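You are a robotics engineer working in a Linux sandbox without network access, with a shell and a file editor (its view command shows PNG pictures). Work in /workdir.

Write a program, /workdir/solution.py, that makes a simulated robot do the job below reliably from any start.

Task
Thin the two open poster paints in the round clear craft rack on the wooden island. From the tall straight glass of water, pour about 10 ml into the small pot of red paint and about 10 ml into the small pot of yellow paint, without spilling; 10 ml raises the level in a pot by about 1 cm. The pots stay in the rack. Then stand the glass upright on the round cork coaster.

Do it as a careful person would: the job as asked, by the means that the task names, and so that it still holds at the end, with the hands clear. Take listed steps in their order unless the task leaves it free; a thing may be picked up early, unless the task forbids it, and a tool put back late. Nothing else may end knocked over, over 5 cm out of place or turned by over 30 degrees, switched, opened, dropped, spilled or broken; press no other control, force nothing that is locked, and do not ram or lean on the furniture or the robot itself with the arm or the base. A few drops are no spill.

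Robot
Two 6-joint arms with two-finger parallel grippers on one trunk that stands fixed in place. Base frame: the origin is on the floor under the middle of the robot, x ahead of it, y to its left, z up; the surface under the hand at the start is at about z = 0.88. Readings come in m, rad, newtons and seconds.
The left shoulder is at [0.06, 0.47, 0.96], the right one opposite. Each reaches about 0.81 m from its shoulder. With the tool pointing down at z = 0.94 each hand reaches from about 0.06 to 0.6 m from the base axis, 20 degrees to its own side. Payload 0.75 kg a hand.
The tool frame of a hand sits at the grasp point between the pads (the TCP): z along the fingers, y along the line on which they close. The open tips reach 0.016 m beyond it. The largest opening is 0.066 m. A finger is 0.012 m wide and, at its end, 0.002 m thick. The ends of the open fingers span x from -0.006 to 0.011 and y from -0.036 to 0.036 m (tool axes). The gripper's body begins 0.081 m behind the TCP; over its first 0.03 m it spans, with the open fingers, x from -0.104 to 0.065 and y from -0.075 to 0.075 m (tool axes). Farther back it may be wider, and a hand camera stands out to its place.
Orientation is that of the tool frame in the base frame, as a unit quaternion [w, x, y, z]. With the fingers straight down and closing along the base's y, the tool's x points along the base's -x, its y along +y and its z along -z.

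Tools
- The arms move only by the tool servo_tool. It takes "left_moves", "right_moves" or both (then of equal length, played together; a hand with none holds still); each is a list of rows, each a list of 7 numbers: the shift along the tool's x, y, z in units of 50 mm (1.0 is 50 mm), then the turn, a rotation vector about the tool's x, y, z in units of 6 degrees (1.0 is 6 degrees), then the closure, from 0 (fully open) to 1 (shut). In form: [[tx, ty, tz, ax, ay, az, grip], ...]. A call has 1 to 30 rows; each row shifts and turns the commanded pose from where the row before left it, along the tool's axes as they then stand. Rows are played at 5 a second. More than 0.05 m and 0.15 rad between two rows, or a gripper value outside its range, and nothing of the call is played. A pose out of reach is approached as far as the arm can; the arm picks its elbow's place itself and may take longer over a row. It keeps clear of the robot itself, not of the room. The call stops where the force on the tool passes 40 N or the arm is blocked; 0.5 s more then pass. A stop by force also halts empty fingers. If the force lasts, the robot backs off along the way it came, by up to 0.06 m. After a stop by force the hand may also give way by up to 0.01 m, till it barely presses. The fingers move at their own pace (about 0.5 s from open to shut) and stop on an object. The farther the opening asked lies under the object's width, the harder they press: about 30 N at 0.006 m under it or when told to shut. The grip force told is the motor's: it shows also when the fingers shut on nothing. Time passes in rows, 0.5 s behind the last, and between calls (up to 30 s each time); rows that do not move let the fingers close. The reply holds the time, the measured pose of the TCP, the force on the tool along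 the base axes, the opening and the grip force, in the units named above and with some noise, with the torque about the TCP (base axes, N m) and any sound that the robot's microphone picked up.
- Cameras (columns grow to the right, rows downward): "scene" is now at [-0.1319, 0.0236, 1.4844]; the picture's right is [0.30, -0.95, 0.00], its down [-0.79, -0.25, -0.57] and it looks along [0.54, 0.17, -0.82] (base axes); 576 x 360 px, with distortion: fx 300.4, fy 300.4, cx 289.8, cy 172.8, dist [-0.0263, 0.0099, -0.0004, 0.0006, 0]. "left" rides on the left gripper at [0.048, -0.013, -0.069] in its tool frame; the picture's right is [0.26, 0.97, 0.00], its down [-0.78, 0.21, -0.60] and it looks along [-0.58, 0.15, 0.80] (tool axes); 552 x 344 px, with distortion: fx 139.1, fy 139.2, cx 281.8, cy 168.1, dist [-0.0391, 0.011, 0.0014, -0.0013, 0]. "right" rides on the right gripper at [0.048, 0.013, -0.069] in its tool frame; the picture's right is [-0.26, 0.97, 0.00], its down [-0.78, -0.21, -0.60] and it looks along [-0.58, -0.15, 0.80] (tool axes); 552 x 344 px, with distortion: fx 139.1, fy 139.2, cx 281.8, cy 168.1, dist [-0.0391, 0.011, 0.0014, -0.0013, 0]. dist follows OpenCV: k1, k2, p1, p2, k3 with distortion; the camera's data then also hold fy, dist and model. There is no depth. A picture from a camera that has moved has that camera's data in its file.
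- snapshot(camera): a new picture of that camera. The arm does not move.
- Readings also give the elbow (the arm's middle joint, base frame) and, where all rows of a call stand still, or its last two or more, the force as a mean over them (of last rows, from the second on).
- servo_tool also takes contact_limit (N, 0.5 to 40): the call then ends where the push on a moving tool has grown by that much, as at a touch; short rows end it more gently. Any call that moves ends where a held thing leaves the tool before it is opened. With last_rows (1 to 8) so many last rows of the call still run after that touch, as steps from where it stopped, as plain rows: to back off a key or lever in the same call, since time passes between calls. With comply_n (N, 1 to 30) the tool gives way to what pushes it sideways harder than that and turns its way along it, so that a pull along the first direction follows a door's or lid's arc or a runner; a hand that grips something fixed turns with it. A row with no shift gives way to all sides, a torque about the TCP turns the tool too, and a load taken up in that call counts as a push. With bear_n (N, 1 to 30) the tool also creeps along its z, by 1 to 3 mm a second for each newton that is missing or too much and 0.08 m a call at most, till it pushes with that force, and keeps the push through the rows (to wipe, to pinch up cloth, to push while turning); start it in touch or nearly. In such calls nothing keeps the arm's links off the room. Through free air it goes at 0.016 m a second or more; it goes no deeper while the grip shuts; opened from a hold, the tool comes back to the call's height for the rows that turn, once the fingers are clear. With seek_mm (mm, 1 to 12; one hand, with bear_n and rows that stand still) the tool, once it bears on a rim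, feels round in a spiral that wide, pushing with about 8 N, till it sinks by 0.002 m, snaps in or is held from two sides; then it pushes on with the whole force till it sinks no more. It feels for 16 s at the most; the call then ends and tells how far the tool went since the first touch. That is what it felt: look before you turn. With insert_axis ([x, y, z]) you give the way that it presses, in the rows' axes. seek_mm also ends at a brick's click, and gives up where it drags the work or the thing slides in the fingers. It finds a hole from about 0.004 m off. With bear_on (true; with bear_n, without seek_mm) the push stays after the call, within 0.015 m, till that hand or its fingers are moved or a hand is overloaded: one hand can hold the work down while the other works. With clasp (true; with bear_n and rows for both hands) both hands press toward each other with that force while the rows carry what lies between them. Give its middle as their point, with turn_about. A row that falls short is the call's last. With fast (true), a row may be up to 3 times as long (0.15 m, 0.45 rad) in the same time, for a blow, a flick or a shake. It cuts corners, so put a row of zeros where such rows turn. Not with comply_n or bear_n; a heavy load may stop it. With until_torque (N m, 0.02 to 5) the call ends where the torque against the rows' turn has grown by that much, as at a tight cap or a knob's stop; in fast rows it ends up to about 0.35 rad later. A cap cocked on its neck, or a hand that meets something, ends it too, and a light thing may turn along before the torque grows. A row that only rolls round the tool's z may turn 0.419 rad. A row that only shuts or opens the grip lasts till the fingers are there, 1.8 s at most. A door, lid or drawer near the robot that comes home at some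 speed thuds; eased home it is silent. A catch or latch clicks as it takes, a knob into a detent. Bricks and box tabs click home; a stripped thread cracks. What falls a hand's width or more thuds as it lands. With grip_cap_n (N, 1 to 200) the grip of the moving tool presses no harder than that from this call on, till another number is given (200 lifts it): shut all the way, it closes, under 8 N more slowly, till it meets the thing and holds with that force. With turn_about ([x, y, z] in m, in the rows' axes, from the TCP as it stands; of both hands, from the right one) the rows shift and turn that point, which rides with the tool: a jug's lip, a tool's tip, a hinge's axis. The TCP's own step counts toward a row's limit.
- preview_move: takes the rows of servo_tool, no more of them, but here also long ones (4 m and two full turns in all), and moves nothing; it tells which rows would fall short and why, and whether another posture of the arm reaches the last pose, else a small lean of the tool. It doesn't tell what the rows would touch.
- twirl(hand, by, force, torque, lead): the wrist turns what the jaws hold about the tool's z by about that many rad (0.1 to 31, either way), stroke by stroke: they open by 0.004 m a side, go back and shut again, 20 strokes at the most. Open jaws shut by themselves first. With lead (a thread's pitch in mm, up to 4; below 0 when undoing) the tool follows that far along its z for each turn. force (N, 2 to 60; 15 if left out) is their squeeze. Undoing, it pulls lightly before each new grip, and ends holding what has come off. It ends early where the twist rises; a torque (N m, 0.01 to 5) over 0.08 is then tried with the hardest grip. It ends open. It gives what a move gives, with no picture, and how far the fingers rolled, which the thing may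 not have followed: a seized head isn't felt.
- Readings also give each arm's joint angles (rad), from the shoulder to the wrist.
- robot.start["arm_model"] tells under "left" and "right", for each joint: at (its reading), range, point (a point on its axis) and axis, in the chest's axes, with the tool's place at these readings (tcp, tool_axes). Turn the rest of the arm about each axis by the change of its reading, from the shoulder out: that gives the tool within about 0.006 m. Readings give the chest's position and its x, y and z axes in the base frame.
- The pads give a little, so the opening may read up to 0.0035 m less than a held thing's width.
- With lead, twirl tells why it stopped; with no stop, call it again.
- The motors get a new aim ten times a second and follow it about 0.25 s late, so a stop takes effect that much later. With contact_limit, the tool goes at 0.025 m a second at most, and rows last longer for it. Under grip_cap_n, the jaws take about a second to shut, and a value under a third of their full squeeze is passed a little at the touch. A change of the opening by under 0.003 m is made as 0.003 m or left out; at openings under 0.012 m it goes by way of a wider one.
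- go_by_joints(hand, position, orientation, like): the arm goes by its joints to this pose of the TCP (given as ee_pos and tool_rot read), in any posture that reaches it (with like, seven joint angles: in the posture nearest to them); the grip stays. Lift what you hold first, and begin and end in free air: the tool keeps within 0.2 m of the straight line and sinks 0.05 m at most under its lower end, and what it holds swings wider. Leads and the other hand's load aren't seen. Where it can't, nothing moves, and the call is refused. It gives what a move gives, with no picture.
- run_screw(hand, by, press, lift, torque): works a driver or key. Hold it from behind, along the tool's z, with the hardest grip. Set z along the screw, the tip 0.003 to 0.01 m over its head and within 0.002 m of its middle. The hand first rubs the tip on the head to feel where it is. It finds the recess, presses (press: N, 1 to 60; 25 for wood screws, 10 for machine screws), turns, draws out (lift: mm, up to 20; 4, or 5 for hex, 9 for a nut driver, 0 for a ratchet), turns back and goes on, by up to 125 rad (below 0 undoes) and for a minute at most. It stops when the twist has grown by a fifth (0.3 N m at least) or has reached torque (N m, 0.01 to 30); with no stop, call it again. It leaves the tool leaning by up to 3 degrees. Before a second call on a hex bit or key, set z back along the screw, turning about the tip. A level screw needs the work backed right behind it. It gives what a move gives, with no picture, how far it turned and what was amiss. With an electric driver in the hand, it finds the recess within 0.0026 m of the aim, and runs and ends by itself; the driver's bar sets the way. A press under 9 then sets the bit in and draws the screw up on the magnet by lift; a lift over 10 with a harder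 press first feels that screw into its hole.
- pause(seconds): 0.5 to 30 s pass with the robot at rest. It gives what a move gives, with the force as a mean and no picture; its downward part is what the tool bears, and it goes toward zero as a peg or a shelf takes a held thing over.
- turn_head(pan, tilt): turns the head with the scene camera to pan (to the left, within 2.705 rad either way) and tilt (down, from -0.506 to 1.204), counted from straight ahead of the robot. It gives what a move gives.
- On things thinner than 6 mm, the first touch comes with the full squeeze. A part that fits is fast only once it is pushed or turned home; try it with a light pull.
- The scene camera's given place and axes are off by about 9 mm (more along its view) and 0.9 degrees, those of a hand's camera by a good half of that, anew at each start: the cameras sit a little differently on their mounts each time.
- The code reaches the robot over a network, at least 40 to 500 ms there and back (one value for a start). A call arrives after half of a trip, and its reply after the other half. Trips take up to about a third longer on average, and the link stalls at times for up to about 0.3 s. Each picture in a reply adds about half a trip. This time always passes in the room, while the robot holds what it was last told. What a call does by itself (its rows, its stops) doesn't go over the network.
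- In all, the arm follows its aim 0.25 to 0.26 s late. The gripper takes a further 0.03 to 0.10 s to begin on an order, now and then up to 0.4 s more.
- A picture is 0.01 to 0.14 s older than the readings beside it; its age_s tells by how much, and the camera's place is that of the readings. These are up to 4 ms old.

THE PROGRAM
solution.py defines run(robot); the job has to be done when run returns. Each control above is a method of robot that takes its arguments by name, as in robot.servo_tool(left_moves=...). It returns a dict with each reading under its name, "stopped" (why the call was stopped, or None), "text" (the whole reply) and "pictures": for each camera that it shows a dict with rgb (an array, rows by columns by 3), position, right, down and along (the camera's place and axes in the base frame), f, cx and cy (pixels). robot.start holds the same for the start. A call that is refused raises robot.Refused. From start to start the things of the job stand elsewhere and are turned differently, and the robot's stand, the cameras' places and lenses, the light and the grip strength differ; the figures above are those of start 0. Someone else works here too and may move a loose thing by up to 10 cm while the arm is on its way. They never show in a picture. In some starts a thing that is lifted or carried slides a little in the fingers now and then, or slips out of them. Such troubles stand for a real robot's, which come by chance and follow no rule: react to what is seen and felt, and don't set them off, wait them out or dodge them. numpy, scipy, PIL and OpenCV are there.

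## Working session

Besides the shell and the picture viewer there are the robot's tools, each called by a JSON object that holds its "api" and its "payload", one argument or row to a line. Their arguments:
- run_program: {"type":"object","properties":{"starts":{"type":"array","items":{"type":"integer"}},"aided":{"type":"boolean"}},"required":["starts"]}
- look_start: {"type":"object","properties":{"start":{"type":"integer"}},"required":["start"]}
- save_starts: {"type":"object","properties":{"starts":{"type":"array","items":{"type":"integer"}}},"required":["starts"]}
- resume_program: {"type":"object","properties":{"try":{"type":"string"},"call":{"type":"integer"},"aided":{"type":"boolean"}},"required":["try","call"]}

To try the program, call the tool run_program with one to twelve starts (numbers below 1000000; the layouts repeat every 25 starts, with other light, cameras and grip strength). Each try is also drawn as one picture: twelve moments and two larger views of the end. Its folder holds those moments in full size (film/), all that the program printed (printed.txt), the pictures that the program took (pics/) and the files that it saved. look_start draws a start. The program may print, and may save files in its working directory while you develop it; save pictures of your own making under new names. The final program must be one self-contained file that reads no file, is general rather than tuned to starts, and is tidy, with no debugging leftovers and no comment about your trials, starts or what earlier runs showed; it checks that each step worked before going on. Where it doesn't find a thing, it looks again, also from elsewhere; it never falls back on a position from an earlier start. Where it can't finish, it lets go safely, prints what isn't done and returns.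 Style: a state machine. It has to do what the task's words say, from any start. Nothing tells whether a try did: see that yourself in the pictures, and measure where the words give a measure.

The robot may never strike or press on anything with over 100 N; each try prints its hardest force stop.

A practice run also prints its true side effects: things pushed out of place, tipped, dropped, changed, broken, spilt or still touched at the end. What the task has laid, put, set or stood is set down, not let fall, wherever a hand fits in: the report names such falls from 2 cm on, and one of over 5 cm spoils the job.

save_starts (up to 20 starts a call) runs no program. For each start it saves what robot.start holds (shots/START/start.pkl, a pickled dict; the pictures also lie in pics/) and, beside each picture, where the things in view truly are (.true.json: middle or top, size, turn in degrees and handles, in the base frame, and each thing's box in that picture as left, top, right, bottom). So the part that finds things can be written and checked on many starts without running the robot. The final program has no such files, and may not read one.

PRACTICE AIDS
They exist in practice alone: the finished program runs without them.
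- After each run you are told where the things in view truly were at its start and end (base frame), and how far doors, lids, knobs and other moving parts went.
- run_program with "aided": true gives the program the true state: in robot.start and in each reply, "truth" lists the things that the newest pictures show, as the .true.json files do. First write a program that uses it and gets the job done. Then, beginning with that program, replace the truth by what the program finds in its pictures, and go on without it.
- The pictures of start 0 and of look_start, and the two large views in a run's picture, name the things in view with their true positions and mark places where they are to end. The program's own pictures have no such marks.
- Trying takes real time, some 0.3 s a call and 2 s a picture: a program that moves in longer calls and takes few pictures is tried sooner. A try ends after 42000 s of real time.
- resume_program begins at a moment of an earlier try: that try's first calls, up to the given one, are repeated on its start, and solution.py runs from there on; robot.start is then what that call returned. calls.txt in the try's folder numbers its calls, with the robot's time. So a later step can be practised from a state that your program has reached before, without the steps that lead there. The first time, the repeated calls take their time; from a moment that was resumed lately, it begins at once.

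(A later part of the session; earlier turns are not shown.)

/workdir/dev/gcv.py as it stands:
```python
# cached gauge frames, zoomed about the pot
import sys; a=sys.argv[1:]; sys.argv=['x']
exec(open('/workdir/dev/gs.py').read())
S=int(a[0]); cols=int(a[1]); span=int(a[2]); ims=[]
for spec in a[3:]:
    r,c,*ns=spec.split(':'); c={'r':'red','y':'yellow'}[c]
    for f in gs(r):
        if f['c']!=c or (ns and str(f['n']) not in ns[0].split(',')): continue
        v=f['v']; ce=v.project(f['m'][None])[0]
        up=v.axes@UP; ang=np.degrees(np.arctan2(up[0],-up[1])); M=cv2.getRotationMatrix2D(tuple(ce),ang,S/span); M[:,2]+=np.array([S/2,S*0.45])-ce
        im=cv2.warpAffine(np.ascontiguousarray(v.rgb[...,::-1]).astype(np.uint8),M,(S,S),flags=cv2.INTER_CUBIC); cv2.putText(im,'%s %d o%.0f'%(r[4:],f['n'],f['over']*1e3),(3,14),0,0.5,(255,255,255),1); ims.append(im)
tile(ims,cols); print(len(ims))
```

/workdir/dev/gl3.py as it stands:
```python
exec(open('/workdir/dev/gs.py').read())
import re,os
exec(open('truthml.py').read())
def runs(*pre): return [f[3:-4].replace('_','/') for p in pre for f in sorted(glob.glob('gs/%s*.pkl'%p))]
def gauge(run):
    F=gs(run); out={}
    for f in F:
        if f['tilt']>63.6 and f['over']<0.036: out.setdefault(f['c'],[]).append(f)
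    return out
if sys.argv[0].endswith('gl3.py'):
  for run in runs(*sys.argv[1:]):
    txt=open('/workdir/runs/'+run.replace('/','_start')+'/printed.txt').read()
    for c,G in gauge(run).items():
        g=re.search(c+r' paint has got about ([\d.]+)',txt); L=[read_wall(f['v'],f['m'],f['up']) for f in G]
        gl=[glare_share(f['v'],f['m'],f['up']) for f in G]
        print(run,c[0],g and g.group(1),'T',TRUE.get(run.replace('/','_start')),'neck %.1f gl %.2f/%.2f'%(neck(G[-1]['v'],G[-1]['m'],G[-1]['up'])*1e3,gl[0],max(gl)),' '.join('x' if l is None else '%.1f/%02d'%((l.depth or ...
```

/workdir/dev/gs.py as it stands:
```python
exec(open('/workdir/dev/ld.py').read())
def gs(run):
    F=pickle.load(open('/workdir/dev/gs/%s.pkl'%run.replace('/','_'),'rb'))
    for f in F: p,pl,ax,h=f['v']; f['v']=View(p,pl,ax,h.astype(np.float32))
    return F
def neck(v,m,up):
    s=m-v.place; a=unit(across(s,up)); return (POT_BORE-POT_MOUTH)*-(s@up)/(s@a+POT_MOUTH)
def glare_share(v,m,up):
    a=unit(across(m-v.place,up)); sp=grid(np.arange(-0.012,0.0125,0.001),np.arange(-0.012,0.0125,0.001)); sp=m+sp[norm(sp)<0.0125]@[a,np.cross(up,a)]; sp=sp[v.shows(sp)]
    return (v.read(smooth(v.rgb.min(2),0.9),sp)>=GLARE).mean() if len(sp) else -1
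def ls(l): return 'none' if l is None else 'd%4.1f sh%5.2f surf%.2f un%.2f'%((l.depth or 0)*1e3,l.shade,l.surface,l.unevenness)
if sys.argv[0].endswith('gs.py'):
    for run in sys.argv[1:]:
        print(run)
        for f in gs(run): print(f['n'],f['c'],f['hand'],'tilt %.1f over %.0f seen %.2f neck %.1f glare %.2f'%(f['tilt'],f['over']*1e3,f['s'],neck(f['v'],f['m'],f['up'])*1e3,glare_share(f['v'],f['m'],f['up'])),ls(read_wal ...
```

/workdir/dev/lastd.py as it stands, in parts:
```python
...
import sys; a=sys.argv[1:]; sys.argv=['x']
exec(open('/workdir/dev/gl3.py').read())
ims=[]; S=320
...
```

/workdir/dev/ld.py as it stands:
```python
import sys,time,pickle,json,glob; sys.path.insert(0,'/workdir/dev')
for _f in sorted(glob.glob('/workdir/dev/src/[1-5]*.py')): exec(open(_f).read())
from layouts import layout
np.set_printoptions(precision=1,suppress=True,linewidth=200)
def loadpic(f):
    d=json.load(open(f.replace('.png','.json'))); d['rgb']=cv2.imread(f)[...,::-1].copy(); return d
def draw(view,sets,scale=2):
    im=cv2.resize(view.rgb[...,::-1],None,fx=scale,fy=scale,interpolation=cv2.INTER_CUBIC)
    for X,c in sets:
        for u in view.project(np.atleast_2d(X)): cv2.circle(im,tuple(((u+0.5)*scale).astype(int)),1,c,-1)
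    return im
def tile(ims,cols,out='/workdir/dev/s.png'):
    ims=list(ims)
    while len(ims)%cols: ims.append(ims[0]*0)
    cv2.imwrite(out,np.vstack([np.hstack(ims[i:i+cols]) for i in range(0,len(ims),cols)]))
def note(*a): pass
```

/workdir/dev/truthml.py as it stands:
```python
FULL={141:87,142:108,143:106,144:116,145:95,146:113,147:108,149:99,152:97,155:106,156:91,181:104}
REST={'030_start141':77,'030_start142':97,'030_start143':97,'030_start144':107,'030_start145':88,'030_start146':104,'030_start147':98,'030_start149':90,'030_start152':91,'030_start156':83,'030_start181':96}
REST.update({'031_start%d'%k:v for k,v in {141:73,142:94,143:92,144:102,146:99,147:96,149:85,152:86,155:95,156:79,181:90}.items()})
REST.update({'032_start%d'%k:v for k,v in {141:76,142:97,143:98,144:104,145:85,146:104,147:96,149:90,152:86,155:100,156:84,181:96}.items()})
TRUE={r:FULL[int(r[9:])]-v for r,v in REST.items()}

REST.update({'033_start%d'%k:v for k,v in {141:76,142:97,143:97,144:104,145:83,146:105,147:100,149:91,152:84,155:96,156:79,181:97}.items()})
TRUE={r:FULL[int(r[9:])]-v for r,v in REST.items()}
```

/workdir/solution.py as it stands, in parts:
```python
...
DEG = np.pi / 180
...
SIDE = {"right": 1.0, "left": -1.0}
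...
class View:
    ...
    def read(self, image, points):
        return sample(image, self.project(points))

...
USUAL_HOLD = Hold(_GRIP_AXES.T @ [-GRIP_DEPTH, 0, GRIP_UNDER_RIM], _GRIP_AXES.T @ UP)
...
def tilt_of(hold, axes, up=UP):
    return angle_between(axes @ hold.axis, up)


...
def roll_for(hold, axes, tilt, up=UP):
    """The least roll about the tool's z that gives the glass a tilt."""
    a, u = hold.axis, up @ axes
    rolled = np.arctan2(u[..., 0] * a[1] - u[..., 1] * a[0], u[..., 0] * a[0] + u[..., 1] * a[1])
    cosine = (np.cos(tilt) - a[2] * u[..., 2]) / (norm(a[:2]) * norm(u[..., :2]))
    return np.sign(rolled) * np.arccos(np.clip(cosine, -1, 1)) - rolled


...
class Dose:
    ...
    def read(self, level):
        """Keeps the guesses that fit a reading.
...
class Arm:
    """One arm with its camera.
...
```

```bash
cd /workdir/dev; for r in 048 049 050 051 052 053 054 055 056 057; do wc -l ../runs/${r}_start238/solution.py; tail -1 ../runs/${r}_start238/calls.txt; done; for r in 048 049 050 051; do echo == $r; tail -25 ../runs/${r}_start238/solution.py | cut -c1-200 | head -25; done | head -90; cat src/20_kin.py | head -70; cat rp.py
```

```text
2 ../runs/048_start238/solution.py
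188 331.2 s pause
13 ../runs/049_start238/solution.py
75 155.9 s pause
13 ../runs/050_start238/solution.py
113 223.8 s pause
1782 ../runs/051_start238/solution.py
103 170.7 s snapshot
1782 ../runs/052_start238/solution.py
195 325.9 s snapshot
1784 ../runs/053_start238/solution.py
178 317.3 s snapshot
1784 ../runs/054_start238/solution.py
86 162.1 s snapshot
1788 ../runs/055_start238/solution.py
205 336.2 s servo_tool
1788 ../runs/056_start238/solution.py
113 180.5 s servo_tool
1793 ../runs/057_start238/solution.py
218 374.3 s snapshot
== 048
def run(robot):
    robot.pause(seconds=1)
== 049
import numpy as np
def run(robot):
    r = robot.pause(seconds=0.5)
    hand = "left" if 0.05 < r["left_finger_gap"] < 0.064 else "right"
    q = r[hand + "_joint angles"]
    side = {"left": 1, "right": -1}[hand]
    print(hand, q, r[hand + "_ee_pos"])
    r2 = robot.servo_tool(**{hand + "_moves": [[0, 0, 0, 0, 0, 0.5, 1]] * 3})
    d = np.sign(r2[hand + "_joint angles"][6] - q[6])
    way = -np.sign(q[6]) * d
    for _ in range(2):
        robot.servo_tool(**{hand + "_moves": [[0, 0, 0, 0, 0, (way * 140 - 9) / 6 / 60, 1]] * 30})
    robot.pause(seconds=4)
== 050
import numpy as np
def run(robot):
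    r = robot.pause(seconds=0.5)
    hand = "left" if 0.05 < r["left_finger_gap"] < 0.064 else "right"
    q = r[hand + "_joint angles"]
    side = {"left": 1, "right": -1}[hand]
    print(hand, q, r[hand + "_ee_pos"])
    r2 = robot.servo_tool(**{hand + "_moves": [[0, 0, 0, 0, 0, 0.5, 1]] * 3})
    d = np.sign(r2[hand + "_joint angles"][6] - q[6])
    way = -np.sign(q[6]) * d
    for _ in range(2):
        robot.servo_tool(**{hand + "_moves": [[0, 0, 0, 0, 0, (way * 140 - 9) / 6 / 60, 1]] * 30})
    robot.pause(seconds=4)
== 051
            aside = across(rim - arm.place, axis) @ arm.axes[:, 1] - across(hold.rim, hold.axis)[1]
            place = arm.place + 1.5 * np.clip(aside, -0.0025, 0.0025) * arm.axes[:, 1]
            arm.glide(stand_off(place, stance.azimuth, back), arm.axes, 0.2)
        view = arm.look()
        rim, axis = self.standing_glass(view, rim, axis, 0.015)
        self.world.glass = rim - GLASS_HEIGHT * axis
        return view.behind(glass_mask(view, rim, axis))


def run(robot):
    Job(robot).run()


def run(robot):
    hand = [h for h in SIDE if h in robot.start["pictures"]][0]
    arm = Arm(robot, hand); arm.grip = 1.0
    sign = np.sign(roll_for(USUAL_HOLD, arm.axes, 88 * DEG))
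    robot.snapshot(camera=hand)
    arm.roll(sign * np.linspace(0, 10.5, 7)[1:] * DEG)
    for k in range(5):
        robot.snapshot(camera=hand)
        robot.snapshot(camera=hand)
        arm.roll(sign * np.array([1.0]) * DEG)
    arm.roll(-sign * np.array([6, 12, 15]) * DEG)
    robot.snapshot(camera=hand)
# ---------------------------------------------------------------- kinematics

SIDE = {"right": 1.0, "left": -1.0}
JOINT_LOW = np.array([-3.05, -1.81, 0.035, -3.05, -1.83, -3.05])
JOINT_HIGH = np.array([3.05, 1.22, 3.10, 3.05, 2.19, 3.05])
UPPER_ARM, ELBOW_BEND, FOREARM, HAND = 0.3058, 0.1958, 0.3, 0.1997
SPARE_REACH = 0.038  # A straighter elbow makes the joints' friction read as a large force.
MOST_OUTREACH = 0.685
PARKED = np.array([0.0, -0.2, 1.15, 0.0, 1.9, 0.0])


def shoulder(hand):
    return np.array([0.06, -0.47 * SIDE[hand], 0.96])


def forward(hand, q):
    """Place and axes of the tool, and places of the wrist and the elbow, for joint angles q."""
    side = SIDE[hand]
    q1, q2, q3, q4, q5, q6 = np.moveaxis(np.asarray(q, float), -1, 0)
    base = about(2, side * q1)
    elbow = shoulder(hand) + UPPER_ARM * (base @ about(1, q2 + ELBOW_BEND))[..., 2]
    forearm = base @ about(1, q2 + q3)
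    wrist = elbow + FOREARM * forearm[..., 2]
    axes = forearm @ about(2, side * q4) @ about(1, q5) @ about(2, side * q6)
    return wrist + HAND * axes[..., 2], axes, wrist, elbow


def inverse(hand, place, axes, flip):
    """Joint angles for a tool pose with the wrist bent to the side `flip`, and the reach left over."""
    side = SIDE[hand]
    v = place - HAND * axes[..., 2] - shoulder(hand)
    reach = norm(v)
    bend = np.arccos(np.clip((reach ** 2 - UPPER_ARM ** 2 - FOREARM ** 2) / (2 * UPPER_ARM * FOREARM), -1, 1))
    swing = np.arctan2(v[..., 1], v[..., 0])
    lead = np.arctan2(FOREARM * np.sin(bend), UPPER_ARM + FOREARM * np.cos(bend))
    q2 = np.arctan2(norm(v[..., :2]), v[..., 2]) - lead - ELBOW_BEND
    q3 = bend + ELBOW_BEND
    m = np.swapaxes(about(2, swing) @ about(1, q2 + q3), -1, -2) @ axes
    q4 = np.arctan2(flip * m[..., 1, 2], flip * m[..., 0, 2])
    q5 = flip * np.arccos(np.clip(m[..., 2, 2], -1, 1))
    q6 = np.arctan2(flip * m[..., 2, 1], -flip * m[..., 2, 0])
    return np.stack([side * swing, q2, q3, side * q4, q5, side * q6], -1), UPPER_ARM + FOREARM - reach


def outreach(q):
    """How far out from the shoulder the elbow and the tool are, which is what loads the shoulder."""
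    q2, q3, q4, q5 = np.moveaxis(q, -1, 0)[1:5]
    elbow = UPPER_ARM * np.sin(q2 + ELBOW_BEND)
    hand = np.sin(q2 + q3) * np.cos(q5) + np.cos(q2 + q3) * np.sin(q5) * np.cos(q4)
    return elbow, elbow + FOREARM * np.sin(q2 + q3) + HAND * hand


def handy(q, spare):
    """Whether a posture leaves room for corrections: off the joint stops, the wrist bent, the elbow not straight."""
    inside = ((q > JOINT_LOW + 0.15) & (q < JOINT_HIGH - 0.15)).all(-1)
    return inside & (np.abs(q[..., 4]) > 0.28) & (spare > SPARE_REACH) & (outreach(q)[1] < MOST_OUTREACH)


def drawn_in(hand, place, axes):
    """A tool place, moved level towards the shoulder as far as it takes to keep the elbow bent."""
    v = place - HAND * axes[..., 2] - shoulder(hand)
    allowed = np.sqrt(np.maximum((UPPER_ARM + FOREARM - SPARE_REACH - 0.001) ** 2 - v[..., 2] ** 2, 0))
    return place - unit(across(v, UP)) * np.maximum(norm(v[..., :2]) - allowed, 0)[..., None]


def side_grip_axes(azimuth, pitch):
    """Tool axes with the fingers towards an azimuth, pitched down, and the camera above them."""
    return about(2, azimuth) @ about(1, np.pi / 2 + pitch) @ about(2, np.pi)


exec(open('/workdir/dev/ld.py').read())
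np.set_printoptions(precision=1, suppress=True)
class Rec:
    """pictures of a final-build try, with calibrated mounts"""
    def __init__(s,run):
        s.R='/workdir/runs/'+run.replace('/','_start')+'/pics/'; s.m={}
        s.files=sorted(glob.glob(s.R+'*_left.png')+glob.glob(s.R+'*_right.png'),key=lambda f:int(f.split('/')[-1].split('_')[0]))
        for hand in SIDE:
            fs=[f for f in s.files if hand in f.split('/')[-1] and '/000' not in f]
            if fs:
                p,T,nv=s.nominal(fs[0]); m=fit_mount(nv); s.m[hand]=(m,finger_mask(m))
    def nominal(s,f):
        hand='left' if 'left' in f.split('/')[-1] else 'right'; sd=SIDE[hand]
        mp=np.array([0.048,0.013*sd,-0.069]); mA=np.array([[-0.26*sd,0.97,0],[-0.78,-0.21*sd,-0.6],[-0.58,-0.15*sd,0.8]])
        u,_,vt=np.linalg.svd(mA); mA=u@vt
        v=View(loadpic(f)); T=v.axes.T@mA; u,_,vt=np.linalg.svd(T); T=u@vt; p=v.place-T@mp
        return p,T,View(v.picture,mp,v.axes@T)
    def get(s,n,hold=USUAL_HOLD):
        f=[f for f in s.files if int(f.split('/')[-1].split('_')[0])==n][0]; hand='left' if 'left' in f.split('/')[-1] else 'right'
        p,T,nv=s.nominal(f); m,fi=s.m[hand]
        view=View(nv.picture,p+T@m.place,m.axes@T.T,fi)
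        rim,axis,sc=fit_held_glass(View(nv.picture,m.place,m.axes),hold.rim,hold.axis)
        return view.behind(glass_mask(view,p+T@rim,T@axis)),Hold(rim,axis),sc,p,T
def crop(v,sets,c,half=70,scale=3,label=''):
    im=draw(v,sets,scale); u=(v.project(c)*scale).astype(int); im=cv2.copyMakeBorder(im,*[half*scale]*4,cv2.BORDER_CONSTANT)
    u=np.clip(u,0,[552*scale,344*scale]); im=im[u[1]:u[1]+2*half*scale,u[0]:u[0]+2*half*scale].copy(); cv2.putText(im,label,(3,16),0,0.55,(0,0,255),2); return im
```

```bash
cd /workdir/dev; cat > x_tip.py <<'E'


def run(robot):
    hand = [h for h in SIDE if h in robot.start["pictures"]][0]
    arm = Arm(robot, hand); arm.grip = 1.0
    print(hand, arm.gap, tilt_of(USUAL_HOLD, arm.axes) / DEG)
    if tilt_of(USUAL_HOLD, arm.axes) > 40 * DEG:
        robot.servo_tool(**{hand + "_moves": [[*(arm.axes.T @ [0, 0, 0.006] / 0.05), 0, 0, 0, 1]] * 10 + [[*(arm.axes.T @ [-0.007, 0, 0.002] / 0.05), 0, 0, 0, 1]] * 14})
    arm.read(robot.pause(seconds=0.5))
    way = roll_for(USUAL_HOLD, arm.axes, 135 * DEG)
    if abs(arm.q[5] + SIDE[hand] * way) > 3.0 and tilt_of(USUAL_HOLD, arm.axes) < 40 * DEG:
        way = way - np.sign(way) * 270 * DEG
    for _ in range(2):
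        r = robot.servo_tool(**{hand + "_moves": [[0, 0, 0, 0, 0, way / DEG / 6 / 40, 1]] * 20})
    arm.read(robot.pause(seconds=4))
    print("tilt", round(tilt_of(USUAL_HOLD, arm.axes) / DEG), arm.gap)
E
cat > rpts.py <<'E'
import sys; a=sys.argv[1:]; sys.argv=['x']
exec(open('/workdir/dev/gl3.py').read())
for run in runs(*a):
    d='/workdir/runs/'+run.replace('/','_start')
    pics=sorted({int(f.split('/')[-1].split('_')[0]) for f in glob.glob(d+'/pics/*.png')}-{0})
    snaps=[int(l.split()[0]) for l in open(d+'/calls.txt') if 'snapshot' in l]
    assert len(pics)==len(snaps),(len(pics),len(snaps))
    c=dict(zip(pics,snaps)); G=gauge(run)
    print(run,'full',c[gs(run)[0]['n']],{k:c[g[-1]['n']] for k,g in G.items()})
E
python rpts.py 058; cat solution_058.py x_tip.py > ../solution.py
```

```text
058/246 full 227 {'red': 401, 'yellow': 589}
058/247 full 34 {'red': 51, 'yellow': 215}
058/248 full 40 {'red': 101, 'yellow': 157}
058/249 full 33 {'red': 58, 'yellow': 193}
058/250 full 32 {'red': 148, 'yellow': 281}
058/251 full 80 {'red': 100, 'yellow': 184}
058/252 full 34 {'red': 62}
058/253 full 354 {'red': 381, 'yellow': 505}
058/254 full 30 {'red': 77, 'yellow': 114}
058/255 full 33 {'red': 53, 'yellow': 140}
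058/256 full 85 {'red': 106, 'yellow': 200}
058/257 full 29 {'red': 59, 'yellow': 93}
```

{"api": "resume_program", "payload": {
  "try": "058_start248",
  "call": 40
}}

```text
start 248: the program ran to its end; ended at 131 s after 5 calls; force stops 0; side effects: highball tipped; spilled 116 ml or g; highball is still touched; something was spilt; picture: runs/059_start248/film.png
truly, at the start (base frame, m): tall glass middle [0.404, -0.263, 0.955], turned 72.0 degrees; poster paint pot middle [0.283, 0.058, 0.92], turned -90.0 degrees; poster paint pot middle [0.298, -0.08, 0.92], turned -90.0 degrees; coaster middle [0.549, -0.272, 0.883], turned -169.0 degrees; art brush middle [0.37, -0.117, 0.967], turned -90.0 degrees; wooden craft stick middle [0.359, -0.074, 0.983], turned -90.0 degrees; wooden craft stick middle [0.37, -0.075, 0.984], turned -90.0 degrees; wooden craft stick middle [0.348, -0.073, 0.983], turned -90.0 degrees; wooden craft stick middle [0.381, -0.075, 0.984], turned -90.0 degrees; green pencil middle [0.415, -0.057, 0.971], turned -90.0 degrees; green pencil middle [0.429, -0.062, 0.968], turned -90.0 degrees; glue cap middle [0.405, -0.019, 1.023], turned -90.0 degrees; paint pot lid middle [0.3, 0.26, 0.886], turned -90.0 degrees; paint pot lid middle [0.274, -0.037, 0.951], turned -90.0 degrees; paint pot lid middle [0.315, -0.02, 0.951], turned -90.0 degrees; glue cap middle [0.375, 0.02, 1.029], turned -90.0 degrees
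truly, at the end (base frame, m): tall glass middle [0.177, 0.139, 1.081], turned -47.0 degrees; poster paint pot middle [0.283, 0.058, 0.92], turned -90.0 degrees; poster paint pot middle [0.298, -0.08, 0.92], turned -90.0 degrees; coaster middle [0.549, -0.272, 0.883], turned -169.0 degrees; paint pot lid middle [0.267, 0.01, 0.951], turned -90.0 degrees; glue cap middle [0.369, 0.088, 1.029], turned -90.0 degrees; poster paint pot middle [0.267, 0.01, 0.92], turned -90.0 degrees; paint pot lid middle [0.274, -0.037, 0.951], turned -90.0 degrees; paint pot lid middle [0.315, -0.02, 0.951], turned -90.0 degrees; glue cap middle [0.375, 0.02, 1.029], turned -90.0 degrees; paint pot lid middle [0.3, 0.2, 0.886], turned -90.0 degrees; craft glue bottle middle [0.369, 0.088, 0.954], turned -90.0 degrees; poster paint pot middle [0.274, -0.037, 0.92], turned -90.0 degrees; poster paint pot middle [0.315, -0.02, 0.92], turned -90.0 degrees; tacky glue bottle middle [0.375, 0.02, 0.956], turned -90.0 degrees; paint pot lid middle [0.3, 0.26, 0.886], turned -90.0 degrees
truly, parts that move: craft turntable turns from 0 (shut) to 360 (open) degrees: -0 at the start, -0 to -0 on the way, -0 at the end
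right 0.0595 61.67595086852965
tilt 136 0.0592
```

{"api": "resume_program", "payload": {
  "try": "058_start248",
  "call": 101
}}

```text
start 248: the program ran to its end; ended at 211 s after 5 calls; force stops 0; side effects: highball tipped; spilled 108 ml or g; highball is still touched; something was spilt; picture: runs/060_start248/film.png
truly, at the start (base frame, m): tall glass middle [0.404, -0.263, 0.955], turned 72.0 degrees; poster paint pot middle [0.283, 0.058, 0.92], turned -90.0 degrees; poster paint pot middle [0.298, -0.08, 0.92], turned -90.0 degrees; coaster middle [0.549, -0.272, 0.883], turned -169.0 degrees; art brush middle [0.37, -0.117, 0.967], turned -90.0 degrees; wooden craft stick middle [0.359, -0.074, 0.983], turned -90.0 degrees; wooden craft stick middle [0.37, -0.075, 0.984], turned -90.0 degrees; wooden craft stick middle [0.348, -0.073, 0.983], turned -90.0 degrees; wooden craft stick middle [0.381, -0.075, 0.984], turned -90.0 degrees; green pencil middle [0.415, -0.057, 0.971], turned -90.0 degrees; green pencil middle [0.429, -0.062, 0.968], turned -90.0 degrees; glue cap middle [0.405, -0.019, 1.023], turned -90.0 degrees; paint pot lid middle [0.3, 0.26, 0.886], turned -90.0 degrees; paint pot lid middle [0.274, -0.037, 0.951], turned -90.0 degrees; paint pot lid middle [0.315, -0.02, 0.951], turned -90.0 degrees; glue cap middle [0.375, 0.02, 1.029], turned -90.0 degrees
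truly, at the end (base frame, m): tall glass middle [0.175, 0.133, 1.07], turned -48.0 degrees; poster paint pot middle [0.281, 0.054, 0.92], turned -88.0 degrees; poster paint pot middle [0.302, -0.083, 0.92], turned -88.0 degrees; coaster middle [0.549, -0.272, 0.883], turned -169.0 degrees; paint pot lid middle [0.267, 0.005, 0.951], turned -88.0 degrees; poster paint pot middle [0.267, 0.005, 0.92], turned -88.0 degrees; glue cap middle [0.366, 0.087, 1.029], turned -88.0 degrees; paint pot lid middle [0.276, -0.042, 0.951], turned -88.0 degrees; paint pot lid middle [0.317, -0.023, 0.951], turned -88.0 degrees; craft glue bottle middle [0.366, 0.087, 0.954], turned -88.0 degrees; paint pot lid middle [0.3, 0.2, 0.886], turned -90.0 degrees; glue cap middle [0.375, 0.019, 1.029], turned -88.0 degrees; poster paint pot middle [0.276, -0.042, 0.92], turned -88.0 degrees; poster paint pot middle [0.317, -0.023, 0.92], turned -88.0 degrees; tacky glue bottle middle [0.375, 0.019, 0.956], turned -88.0 degrees; paint pot lid middle [0.3, 0.26, 0.886], turned -90.0 degrees
truly, parts that move: craft turntable turns from 0 (shut) to 360 (open) degrees: -0 at the start, -3.7 to 3.9 on the way, 1.6 at the end
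right 0.0595 60.76219823487971
tilt 136 0.0592
```

{"api": "resume_program", "payload": {
  "try": "058_start248",
  "call": 157
}}

```text
start 248: the program ran to its end; ended at 296 s after 5 calls; force stops 0; side effects: highball tipped; spilled 96 ml or g; highball is still touched; something was spilt; picture: runs/061_start248/film.png
truly, at the start (base frame, m): tall glass middle [0.404, -0.263, 0.955], turned 72.0 degrees; poster paint pot middle [0.283, 0.058, 0.92], turned -90.0 degrees; poster paint pot middle [0.298, -0.08, 0.92], turned -90.0 degrees; coaster middle [0.549, -0.272, 0.883], turned -169.0 degrees; art brush middle [0.37, -0.117, 0.967], turned -90.0 degrees; wooden craft stick middle [0.359, -0.074, 0.983], turned -90.0 degrees; wooden craft stick middle [0.37, -0.075, 0.984], turned -90.0 degrees; wooden craft stick middle [0.348, -0.073, 0.983], turned -90.0 degrees; wooden craft stick middle [0.381, -0.075, 0.984], turned -90.0 degrees; green pencil middle [0.415, -0.057, 0.971], turned -90.0 degrees; green pencil middle [0.429, -0.062, 0.968], turned -90.0 degrees; glue cap middle [0.405, -0.019, 1.023], turned -90.0 degrees; paint pot lid middle [0.3, 0.26, 0.886], turned -90.0 degrees; paint pot lid middle [0.274, -0.037, 0.951], turned -90.0 degrees; paint pot lid middle [0.315, -0.02, 0.951], turned -90.0 degrees; glue cap middle [0.375, 0.02, 1.029], turned -90.0 degrees
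truly, at the end (base frame, m): tall glass middle [0.13, -0.075, 1.091], turned 31.0 degrees; poster paint pot middle [0.284, 0.059, 0.92], turned -90.0 degrees; poster paint pot middle [0.3, -0.078, 0.92], turned -89.0 degrees; coaster middle [0.549, -0.272, 0.883], turned -169.0 degrees; paint pot lid middle [0.276, -0.035, 0.951], turned -90.0 degrees; paint pot lid middle [0.268, 0.011, 0.951], turned -90.0 degrees; poster paint pot middle [0.276, -0.035, 0.92], turned -90.0 degrees; paint pot lid middle [0.317, -0.019, 0.951], turned -90.0 degrees; poster paint pot middle [0.268, 0.011, 0.92], turned -90.0 degrees; wooden craft stick middle [0.349, -0.072, 0.982], turned -90.0 degrees; wooden craft stick middle [0.36, -0.073, 0.983], turned -90.0 degrees; poster paint pot middle [0.317, -0.019, 0.92], turned -90.0 degrees; wooden craft stick middle [0.371, -0.074, 0.984], turned -90.0 degrees; art brush middle [0.373, -0.116, 0.967], turned -91.0 degrees; wooden craft stick middle [0.382, -0.075, 0.984], turned -90.0 degrees; glue cap middle [0.376, 0.02, 1.029], turned -90.0 degrees
truly, parts that move: craft turntable turns from 0 (shut) to 360 (open) degrees: 1.6 at the start, 1.6 to 1.7 on the way, 1.7 at the end
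right 0.0592 70.1117196030738
tilt 136 0.0592
```

```bash
cd /workdir; ls -ld --time-style=full-iso runs/059* runs/06*; ls -l --time-style=full-iso runs/059*/ runs/060*/ runs/061*/; diff solution.py dev/solution_058.py | head -5; uptime; ps aux --sort=-%cpu | head -5 | cut -c1-150
```

```text
drwxr-xr-x 4 agent agent 4096 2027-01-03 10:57:01.755441875 +0000 runs/059_start248
drwxr-xr-x 4 agent agent 4096 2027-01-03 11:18:47.459489598 +0000 runs/060_start248
drwxr-xr-x 4 agent agent 4096 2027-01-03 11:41:18.827538989 +0000 runs/061_start248
runs/059_start248/:
total 1712
-rw-r--r-- 1 agent agent     899 1970-01-01 00:00:00.000000000 +0000 calls.txt
drwxr-xr-x 2 agent agent    4096 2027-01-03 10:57:01.747441875 +0000 film
-rw-r--r-- 1 agent agent 1640275 1970-01-01 00:00:00.000000000 +0000 film.png
drwxr-xr-x 2 agent agent    4096 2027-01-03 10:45:35.685887904 +0000 pics
-rw-r--r-- 1 agent agent      47 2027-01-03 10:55:21.151438198 +0000 printed.txt
-rw-r--r-- 1 agent agent   90327 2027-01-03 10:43:23.105460247 +0000 solution.py

runs/060_start248/:
total 1696
-rw-r--r-- 1 agent agent    2212 1970-01-01 00:00:00.000000000 +0000 calls.txt
drwxr-xr-x 2 agent agent    4096 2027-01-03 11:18:47.451489597 +0000 film
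-rw-r--r-- 1 agent agent 1624815 1970-01-01 00:00:00.000000000 +0000 film.png
drwxr-xr-x 2 agent agent    4096 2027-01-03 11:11:36.360769111 +0000 pics
-rw-r--r-- 1 agent agent      47 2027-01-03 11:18:00.971487899 +0000 printed.txt
-rw-r--r-- 1 agent agent   90327 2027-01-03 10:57:20.468378946 +0000 solution.py

runs/061_start248/:
total 1516
-rw-r--r-- 1 agent agent    3458 1970-01-01 00:00:00.000000000 +0000 calls.txt
drwxr-xr-x 2 agent agent    4096 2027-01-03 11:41:18.815538989 +0000 film
-rw-r--r-- 1 agent agent 1439069 1970-01-01 00:00:00.000000000 +0000 film.png
drwxr-xr-x 2 agent agent    4096 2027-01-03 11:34:55.856394084 +0000 pics
-rw-r--r-- 1 agent agent      46 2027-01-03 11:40:43.187537687 +0000 printed.txt
-rw-r--r-- 1 agent agent   90327 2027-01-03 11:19:06.275784394 +0000 solution.py
1769,1784d1768
< 
< 
< def run(robot):
<     hand = [h for h in SIDE if h in robot.start["pictures"]][0]
 11:45:08 up  4:32,  0 users,  load average: 0.06, 0.05, 0.01
USER       PID %CPU %MEM    VSZ   RSS TTY      STAT START   TIME COMMAND
root         1  0.3  0.3  65176 13068 ?        S<Ll 07:12   1:03 /process_api --firecracker-init --addr 0.0.0.0:2024 --max-ws-buffer-size 32768 --bloc
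root      6030  0.2  0.0      0     0 ?        I    10:35   0:10 [kdamond.0]
root      5897  0.0  0.0      0     0 ?        I    10:01   0:01 [kworker/1:1-mm_percpu_wq]
```

```bash
cd /workdir/dev; cat > x_tip.py <<'E'


def run(robot):
    hand = [h for h in SIDE if h in robot.start["pictures"]][0]
    arm = Arm(robot, hand); arm.grip = 1.0
    arm.read(robot.servo_tool(**{hand + "_moves": [[*(arm.axes.T @ [0, 0, 0.012] / 0.05), 0, 0, 0, 1]] * 5 + [[*(arm.axes.T @ [-0.016, 0, 0.001] / 0.05), 0, 0, 0, 1]] * 8}))
    way = roll_for(USUAL_HOLD, arm.axes, 135 * DEG)
    robot.servo_tool(**{hand + "_moves": [[0, 0, 0, 0, 0, way / DEG / 6 / 8, 1]] * 8})
    arm.read(robot.pause(seconds=1.5))
    print(hand, "tilt", round(tilt_of(USUAL_HOLD, arm.axes) / DEG), arm.gap)
E
cat solution_058.py x_tip.py > ../solution.py; echo "058/248 116 108 96" > measured.txt
```

```text
(no output)
```

{"api": "resume_program", "payload": {
  "try": "058_start256",
  "call": 85
}}

```text
start 256: the program ran to its end; ended at 182 s after 3 calls; force stops 0; side effects: highball tipped; spilled 90 ml or g; highball is still touched; something was spilt; picture: runs/062_start256/film.png
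truly, at the start (base frame, m): tall glass middle [0.591, -0.107, 0.955], turned -136.0 degrees; poster paint pot middle [0.45, 0.158, 0.92], turned -90.0 degrees; poster paint pot middle [0.465, 0.02, 0.92], turned -90.0 degrees; coaster middle [0.546, -0.25, 0.883], turned 37.0 degrees; paint pot lid middle [0.434, 0.11, 0.951], turned -90.0 degrees; paint pot lid middle [0.441, 0.063, 0.951], turned -90.0 degrees; poster paint pot middle [0.434, 0.11, 0.92], turned -90.0 degrees; paint pot lid middle [0.482, 0.08, 0.951], turned -90.0 degrees; poster paint pot middle [0.441, 0.063, 0.92], turned -90.0 degrees; glue cap middle [0.542, 0.12, 1.029], turned -90.0 degrees; wooden craft stick middle [0.515, 0.027, 0.983], turned -90.0 degrees; glue cap middle [0.536, 0.188, 1.029], turned -90.0 degrees; wooden craft stick middle [0.526, 0.026, 0.983], turned -90.0 degrees; poster paint pot middle [0.482, 0.08, 0.92], turned -90.0 degrees; wooden craft stick middle [0.537, 0.025, 0.984], turned -90.0 degrees; glue cap middle [0.572, 0.081, 1.023], turned -90.0 degrees
truly, at the end (base frame, m): tall glass middle [0.252, 0.141, 1.087], turned -30.0 degrees; poster paint pot middle [0.45, 0.158, 0.92], turned -90.0 degrees; poster paint pot middle [0.465, 0.02, 0.92], turned -90.0 degrees; coaster middle [0.546, -0.25, 0.883], turned 37.0 degrees; paint pot lid middle [0.434, 0.11, 0.951], turned -90.0 degrees; paint pot lid middle [0.441, 0.063, 0.951], turned -90.0 degrees; poster paint pot middle [0.434, 0.11, 0.92], turned -90.0 degrees; poster paint pot middle [0.441, 0.063, 0.92], turned -90.0 degrees; paint pot lid middle [0.482, 0.08, 0.951], turned -90.0 degrees; poster paint pot middle [0.482, 0.08, 0.92], turned -90.0 degrees; glue cap middle [0.536, 0.188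, 1.029], turned -90.0 degrees; glue cap middle [0.542, 0.12, 1.029], turned -90.0 degrees; wooden craft stick middle [0.515, 0.027, 0.983], turned -90.0 degrees; craft glue bottle middle [0.536, 0.188, 0.954], turned -90.0 degrees; wooden craft stick middle [0.526, 0.026, 0.983], turned -90.0 degrees; tacky glue bottle middle [0.542, 0.12, 0.956], turned -90.0 degrees
truly, parts that move: craft turntable turns from 0 (shut) to 360 (open) degrees: -0 at the start, -0 to -0 on the way, -0 at the end
left tilt 135 0.059
```

{"api": "resume_program", "payload": {
  "try": "058_start256",
  "call": 106
}}

```text
start 256: the program ran to its end; ended at 210 s after 3 calls; force stops 0; side effects: highball tipped; spilled 81 ml or g; highball is still touched; something was spilt; picture: runs/063_start256/film.png
truly, at the start (base frame, m): tall glass middle [0.591, -0.107, 0.955], turned -136.0 degrees; poster paint pot middle [0.45, 0.158, 0.92], turned -90.0 degrees; poster paint pot middle [0.465, 0.02, 0.92], turned -90.0 degrees; coaster middle [0.546, -0.25, 0.883], turned 37.0 degrees; paint pot lid middle [0.434, 0.11, 0.951], turned -90.0 degrees; paint pot lid middle [0.441, 0.063, 0.951], turned -90.0 degrees; poster paint pot middle [0.434, 0.11, 0.92], turned -90.0 degrees; paint pot lid middle [0.482, 0.08, 0.951], turned -90.0 degrees; poster paint pot middle [0.441, 0.063, 0.92], turned -90.0 degrees; glue cap middle [0.542, 0.12, 1.029], turned -90.0 degrees; wooden craft stick middle [0.515, 0.027, 0.983], turned -90.0 degrees; glue cap middle [0.536, 0.188, 1.029], turned -90.0 degrees; wooden craft stick middle [0.526, 0.026, 0.983], turned -90.0 degrees; poster paint pot middle [0.482, 0.08, 0.92], turned -90.0 degrees; wooden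 craft stick middle [0.537, 0.025, 0.984], turned -90.0 degrees; glue cap middle [0.572, 0.081, 1.023], turned -90.0 degrees
truly, at the end (base frame, m): tall glass middle [0.25, 0.145, 1.064], turned -30.0 degrees; poster paint pot middle [0.45, 0.158, 0.92], turned -90.0 degrees; poster paint pot middle [0.465, 0.02, 0.92], turned -90.0 degrees; coaster middle [0.546, -0.25, 0.883], turned 37.0 degrees; paint pot lid middle [0.434, 0.11, 0.951], turned -90.0 degrees; poster paint pot middle [0.434, 0.11, 0.92], turned -90.0 degrees; paint pot lid middle [0.441, 0.063, 0.951], turned -90.0 degrees; poster paint pot middle [0.441, 0.063, 0.92], turned -90.0 degrees; paint pot lid middle [0.482, 0.08, 0.951], turned -90.0 degrees; poster paint pot middle [0.482, 0.08, 0.92], turned -90.0 degrees; glue cap middle [0.536, 0.188, 1.029], turned -90.0 degrees; glue cap middle [0.542, 0.12, 1.029], turned -90.0 degrees; wooden craft stick middle [0.515, 0.027, 0.982], turned -90.0 degrees; craft glue bottle middle [0.536, 0.188, 0.954], turned -90.0 degrees; tacky glue bottle middle [0.542, 0.12, 0.956], turned -90.0 degrees; wooden craft stick middle [0.526, 0.026, 0.983], turned -90.0 degrees
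truly, parts that move: craft turntable turns from 0 (shut) to 360 (open) degrees: -0 at the start, -0 to -0 on the way, -0 at the end
left tilt 135 0.059
```

{"api": "resume_program", "payload": {
  "try": "058_start256",
  "call": 200
}}

```text
start 256: the program ran to its end; ended at 375 s after 3 calls; force stops 1, the hardest at 40 N; side effects: highball tipped; spilled 81 ml or g; something was spilt; picture: runs/064_start256/film.png
truly, at the start (base frame, m): tall glass middle [0.591, -0.107, 0.955], turned -136.0 degrees; poster paint pot middle [0.45, 0.158, 0.92], turned -90.0 degrees; poster paint pot middle [0.465, 0.02, 0.92], turned -90.0 degrees; coaster middle [0.546, -0.25, 0.883], turned 37.0 degrees; paint pot lid middle [0.434, 0.11, 0.951], turned -90.0 degrees; paint pot lid middle [0.441, 0.063, 0.951], turned -90.0 degrees; poster paint pot middle [0.434, 0.11, 0.92], turned -90.0 degrees; paint pot lid middle [0.482, 0.08, 0.951], turned -90.0 degrees; poster paint pot middle [0.441, 0.063, 0.92], turned -90.0 degrees; glue cap middle [0.542, 0.12, 1.029], turned -90.0 degrees; wooden craft stick middle [0.515, 0.027, 0.983], turned -90.0 degrees; glue cap middle [0.536, 0.188, 1.029], turned -90.0 degrees; wooden craft stick middle [0.526, 0.026, 0.983], turned -90.0 degrees; poster paint pot middle [0.482, 0.08, 0.92], turned -90.0 degrees; wooden craft stick middle [0.537, 0.025, 0.984], turned -90.0 degrees; glue cap middle [0.572, 0.081, 1.023], turned -90.0 degrees
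truly, at the end (base frame, m): tall glass middle [2.667, -0.56, 0.031], turned 126.0 degrees; poster paint pot middle [0.462, 0.174, 0.92], turned -101.0 degrees; poster paint pot middle [0.452, 0.036, 0.92], turned -101.0 degrees; coaster middle [0.546, -0.25, 0.883], turned 37.0 degrees; paint pot lid middle [0.436, 0.082, 0.951], turned -101.0 degrees; paint pot lid middle [0.438, 0.13, 0.951], turned -101.0 degrees; poster paint pot middle [0.436, 0.082, 0.92], turned -101.0 degrees; wooden craft stick middle [0.502, 0.034, 0.982], turned -101.0 degrees; paint pot lid middle [0.48, 0.091, 0.951], turned -101.0 degrees; wooden craft stick middle [0.513, 0.031, 0.983], turned -101.0 degrees; art brush middle [0.516, -0.014, 0.967], turned -101.0 degrees; poster paint pot middle [0.438, 0.13, 0.92], turned -101.0 degrees; wooden craft stick middle [0.523, 0.028, 0.984], turned -101.0 degrees; wooden craft stick middle [0.534, 0.025, 0.984], turned -101.0 degrees; poster paint pot middle [0.48, 0.091, 0.92], turned -101.0 degrees; glue cap middle [0.546, 0.12, 1.029], turned -101.0 degrees
truly, parts that move: craft turntable turns from 0 (shut) to 360 (open) degrees: -0 at the start, -0 to -0 on the way, -0 at the end
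right tilt 100 0.0
```

```bash
cd /workdir; cp dev/solution_058.py solution.py
```

```text
(no output)
```

View /workdir/runs/064_start256/film.png

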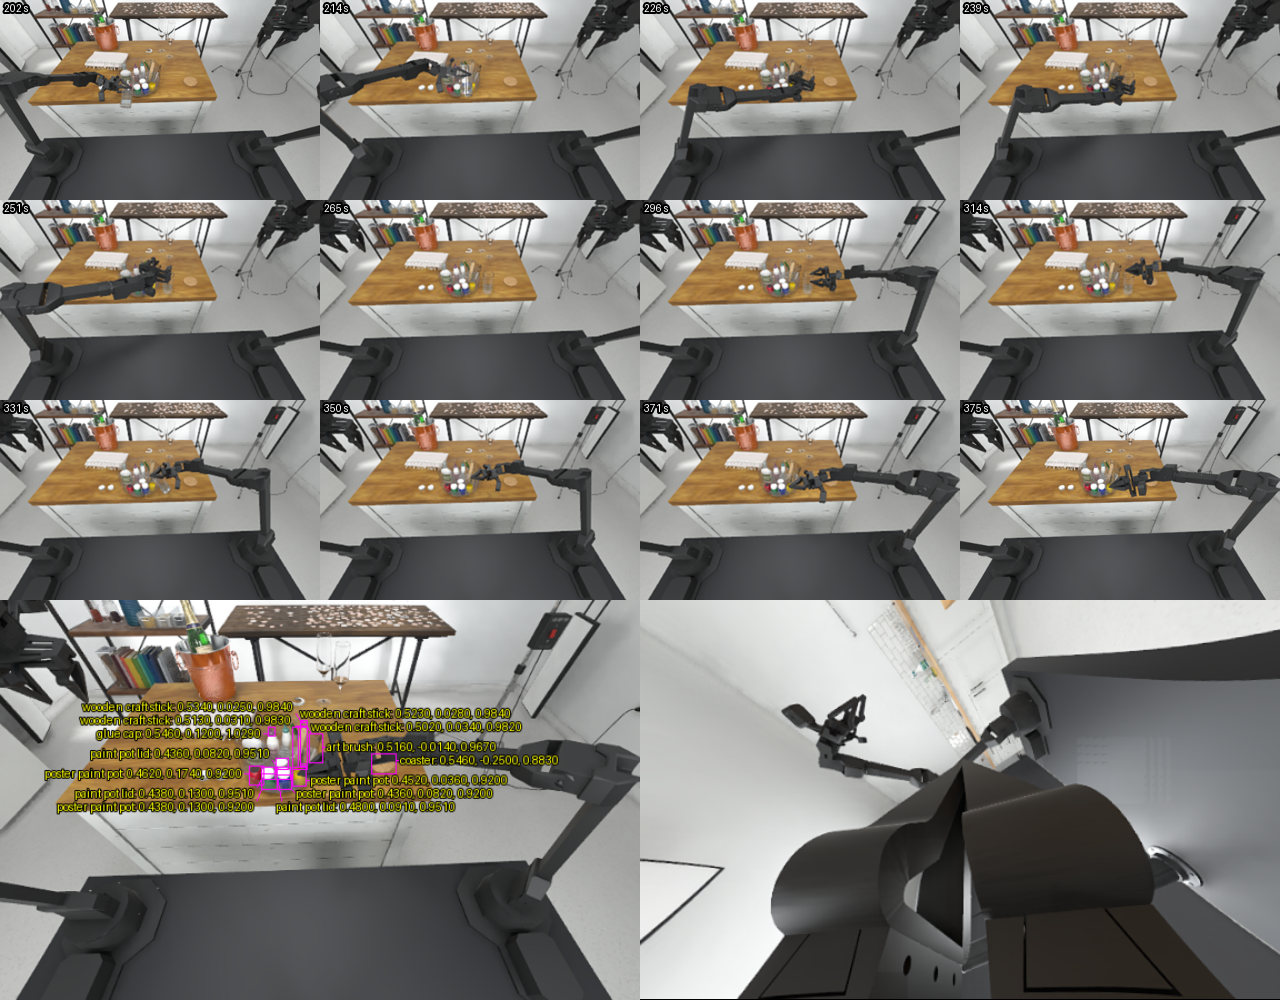

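```bash
cd /workdir/dev; ls ../runs/064_start256/pics; tail -6 ../runs/064_start256/calls.txt; sed -n 198,203p ../runs/058_start256/calls.txt; python gcv.py 320 6 240 058/256:y; python gs.py 058/256
```

```text
240_right.json
240_right.png
198 364.5 s snapshot
199 368.0 s servo_tool
200 368.1 s snapshot
201 371.4 s servo_tool
202 373.1 s servo_tool
203 375.2 s pause
198 365.1 s snapshot
199 368.6 s servo_tool
200 368.8 s snapshot
201 370.7 s servo_tool
202 372.5 s servo_tool
203 375.6 s servo_tool
12
058/256
107 red left tilt 62.2 over 38 seen 0.70 neck 4.2 glare 0.00 d 9.9 sh 0.67 surf5.73 un0.38
109 red left tilt 62.8 over 20 seen 0.68 neck 3.3 glare 0.00 d10.2 sh 0.68 surf5.63 un0.39
111 red left tilt 62.6 over 10 seen 0.71 neck 2.8 glare 0.00 d10.5 sh 0.63 surf5.55 un0.45
114 red left tilt 65.5 over 9 seen 0.65 neck 2.5 glare 0.00 d10.6 sh 0.66 surf5.58 un0.69
117 red left tilt 66.0 over 9 seen 0.67 neck 2.5 glare 0.00 d10.6 sh 0.65 surf5.50 un0.68
119 red left tilt 65.6 over 9 seen 0.70 neck 2.5 glare 0.00 d10.7 sh 0.65 surf5.51 un0.69
121 red left tilt 66.3 over 9 seen 0.67 neck 2.5 glare 0.00 d10.6 sh 0.64 surf5.44 un0.67
123 red left tilt 66.0 over 10 seen 0.65 neck 2.5 glare 0.00 d10.0 sh 0.73 surf5.54 un0.58
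126 red left tilt 66.5 over 10 seen 0.58 neck 2.5 glare 0.00 d 6.5 sh 0.65 surf5.73 un0.42
128 red left tilt 66.0 over 10 seen 0.65 neck 2.6 glare 0.00 d 4.7 sh 0.47 surf5.76 un0.27
130 red left tilt 66.0 over 10 seen 0.63 neck 2.6 glare 0.00 d 5.5 sh 0.29 surf5.83 un0.12
202 yellow right tilt 65.0 over 38 seen 0.68 neck 3.7 glare 0.02 d11.7 sh 0.77 surf6.09 un0.41
205 yellow right tilt 63.7 over 19 seen 0.66 neck 3.2 glare 0.00 d11.3 sh 0.79 surf6.03 un0.73
207 yellow right tilt 63.4 over 8 seen 0.60 neck 2.6 glare 0.00 d11.2 sh 0.75 surf5.91 un0.71
210 yellow right tilt 63.8 over 8 seen 0.60 neck 2.7 glare 0.00 d11.1 sh 0.78 surf5.95 un0.71
213 yellow right tilt 66.1 over 11 seen 0.61 neck 2.8 glare 0.00 d11.1 sh 0.78 surf6.00 un0.68
215 yellow right tilt 67.2 over 11 seen 0.52 neck 2.7 glare 0.00 d11.2 sh 0.76 surf6.02 un0.71
220 yellow right tilt 66.3 over 8 seen 0.47 neck 2.4 glare 0.00 d11.0 sh 0.76 surf5.92 un0.71
223 yellow right tilt 66.2 over 9 seen 0.57 neck 2.4 glare 0.00 d11.2 sh 0.77 surf6.00 un0.72
225 yellow right tilt 66.5 over 9 seen 0.60 neck 2.4 glare 0.00 d11.3 sh 0.77 surf5.97 un0.72
227 yellow right tilt 66.9 over 8 seen 0.56 neck 2.4 glare 0.00 d11.1 sh 0.77 surf5.91 un0.73
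232 yellow right tilt 66.6 over 5 seen 0.47 neck 2.4 glare 0.00 d10.0 sh 0.77 surf6.01 un0.67
234 yellow right tilt 66.9 over 6 seen 0.37 neck 2.4 glare 0.00 d 0.0 sh 0.01 surf5.92 un0.03
```

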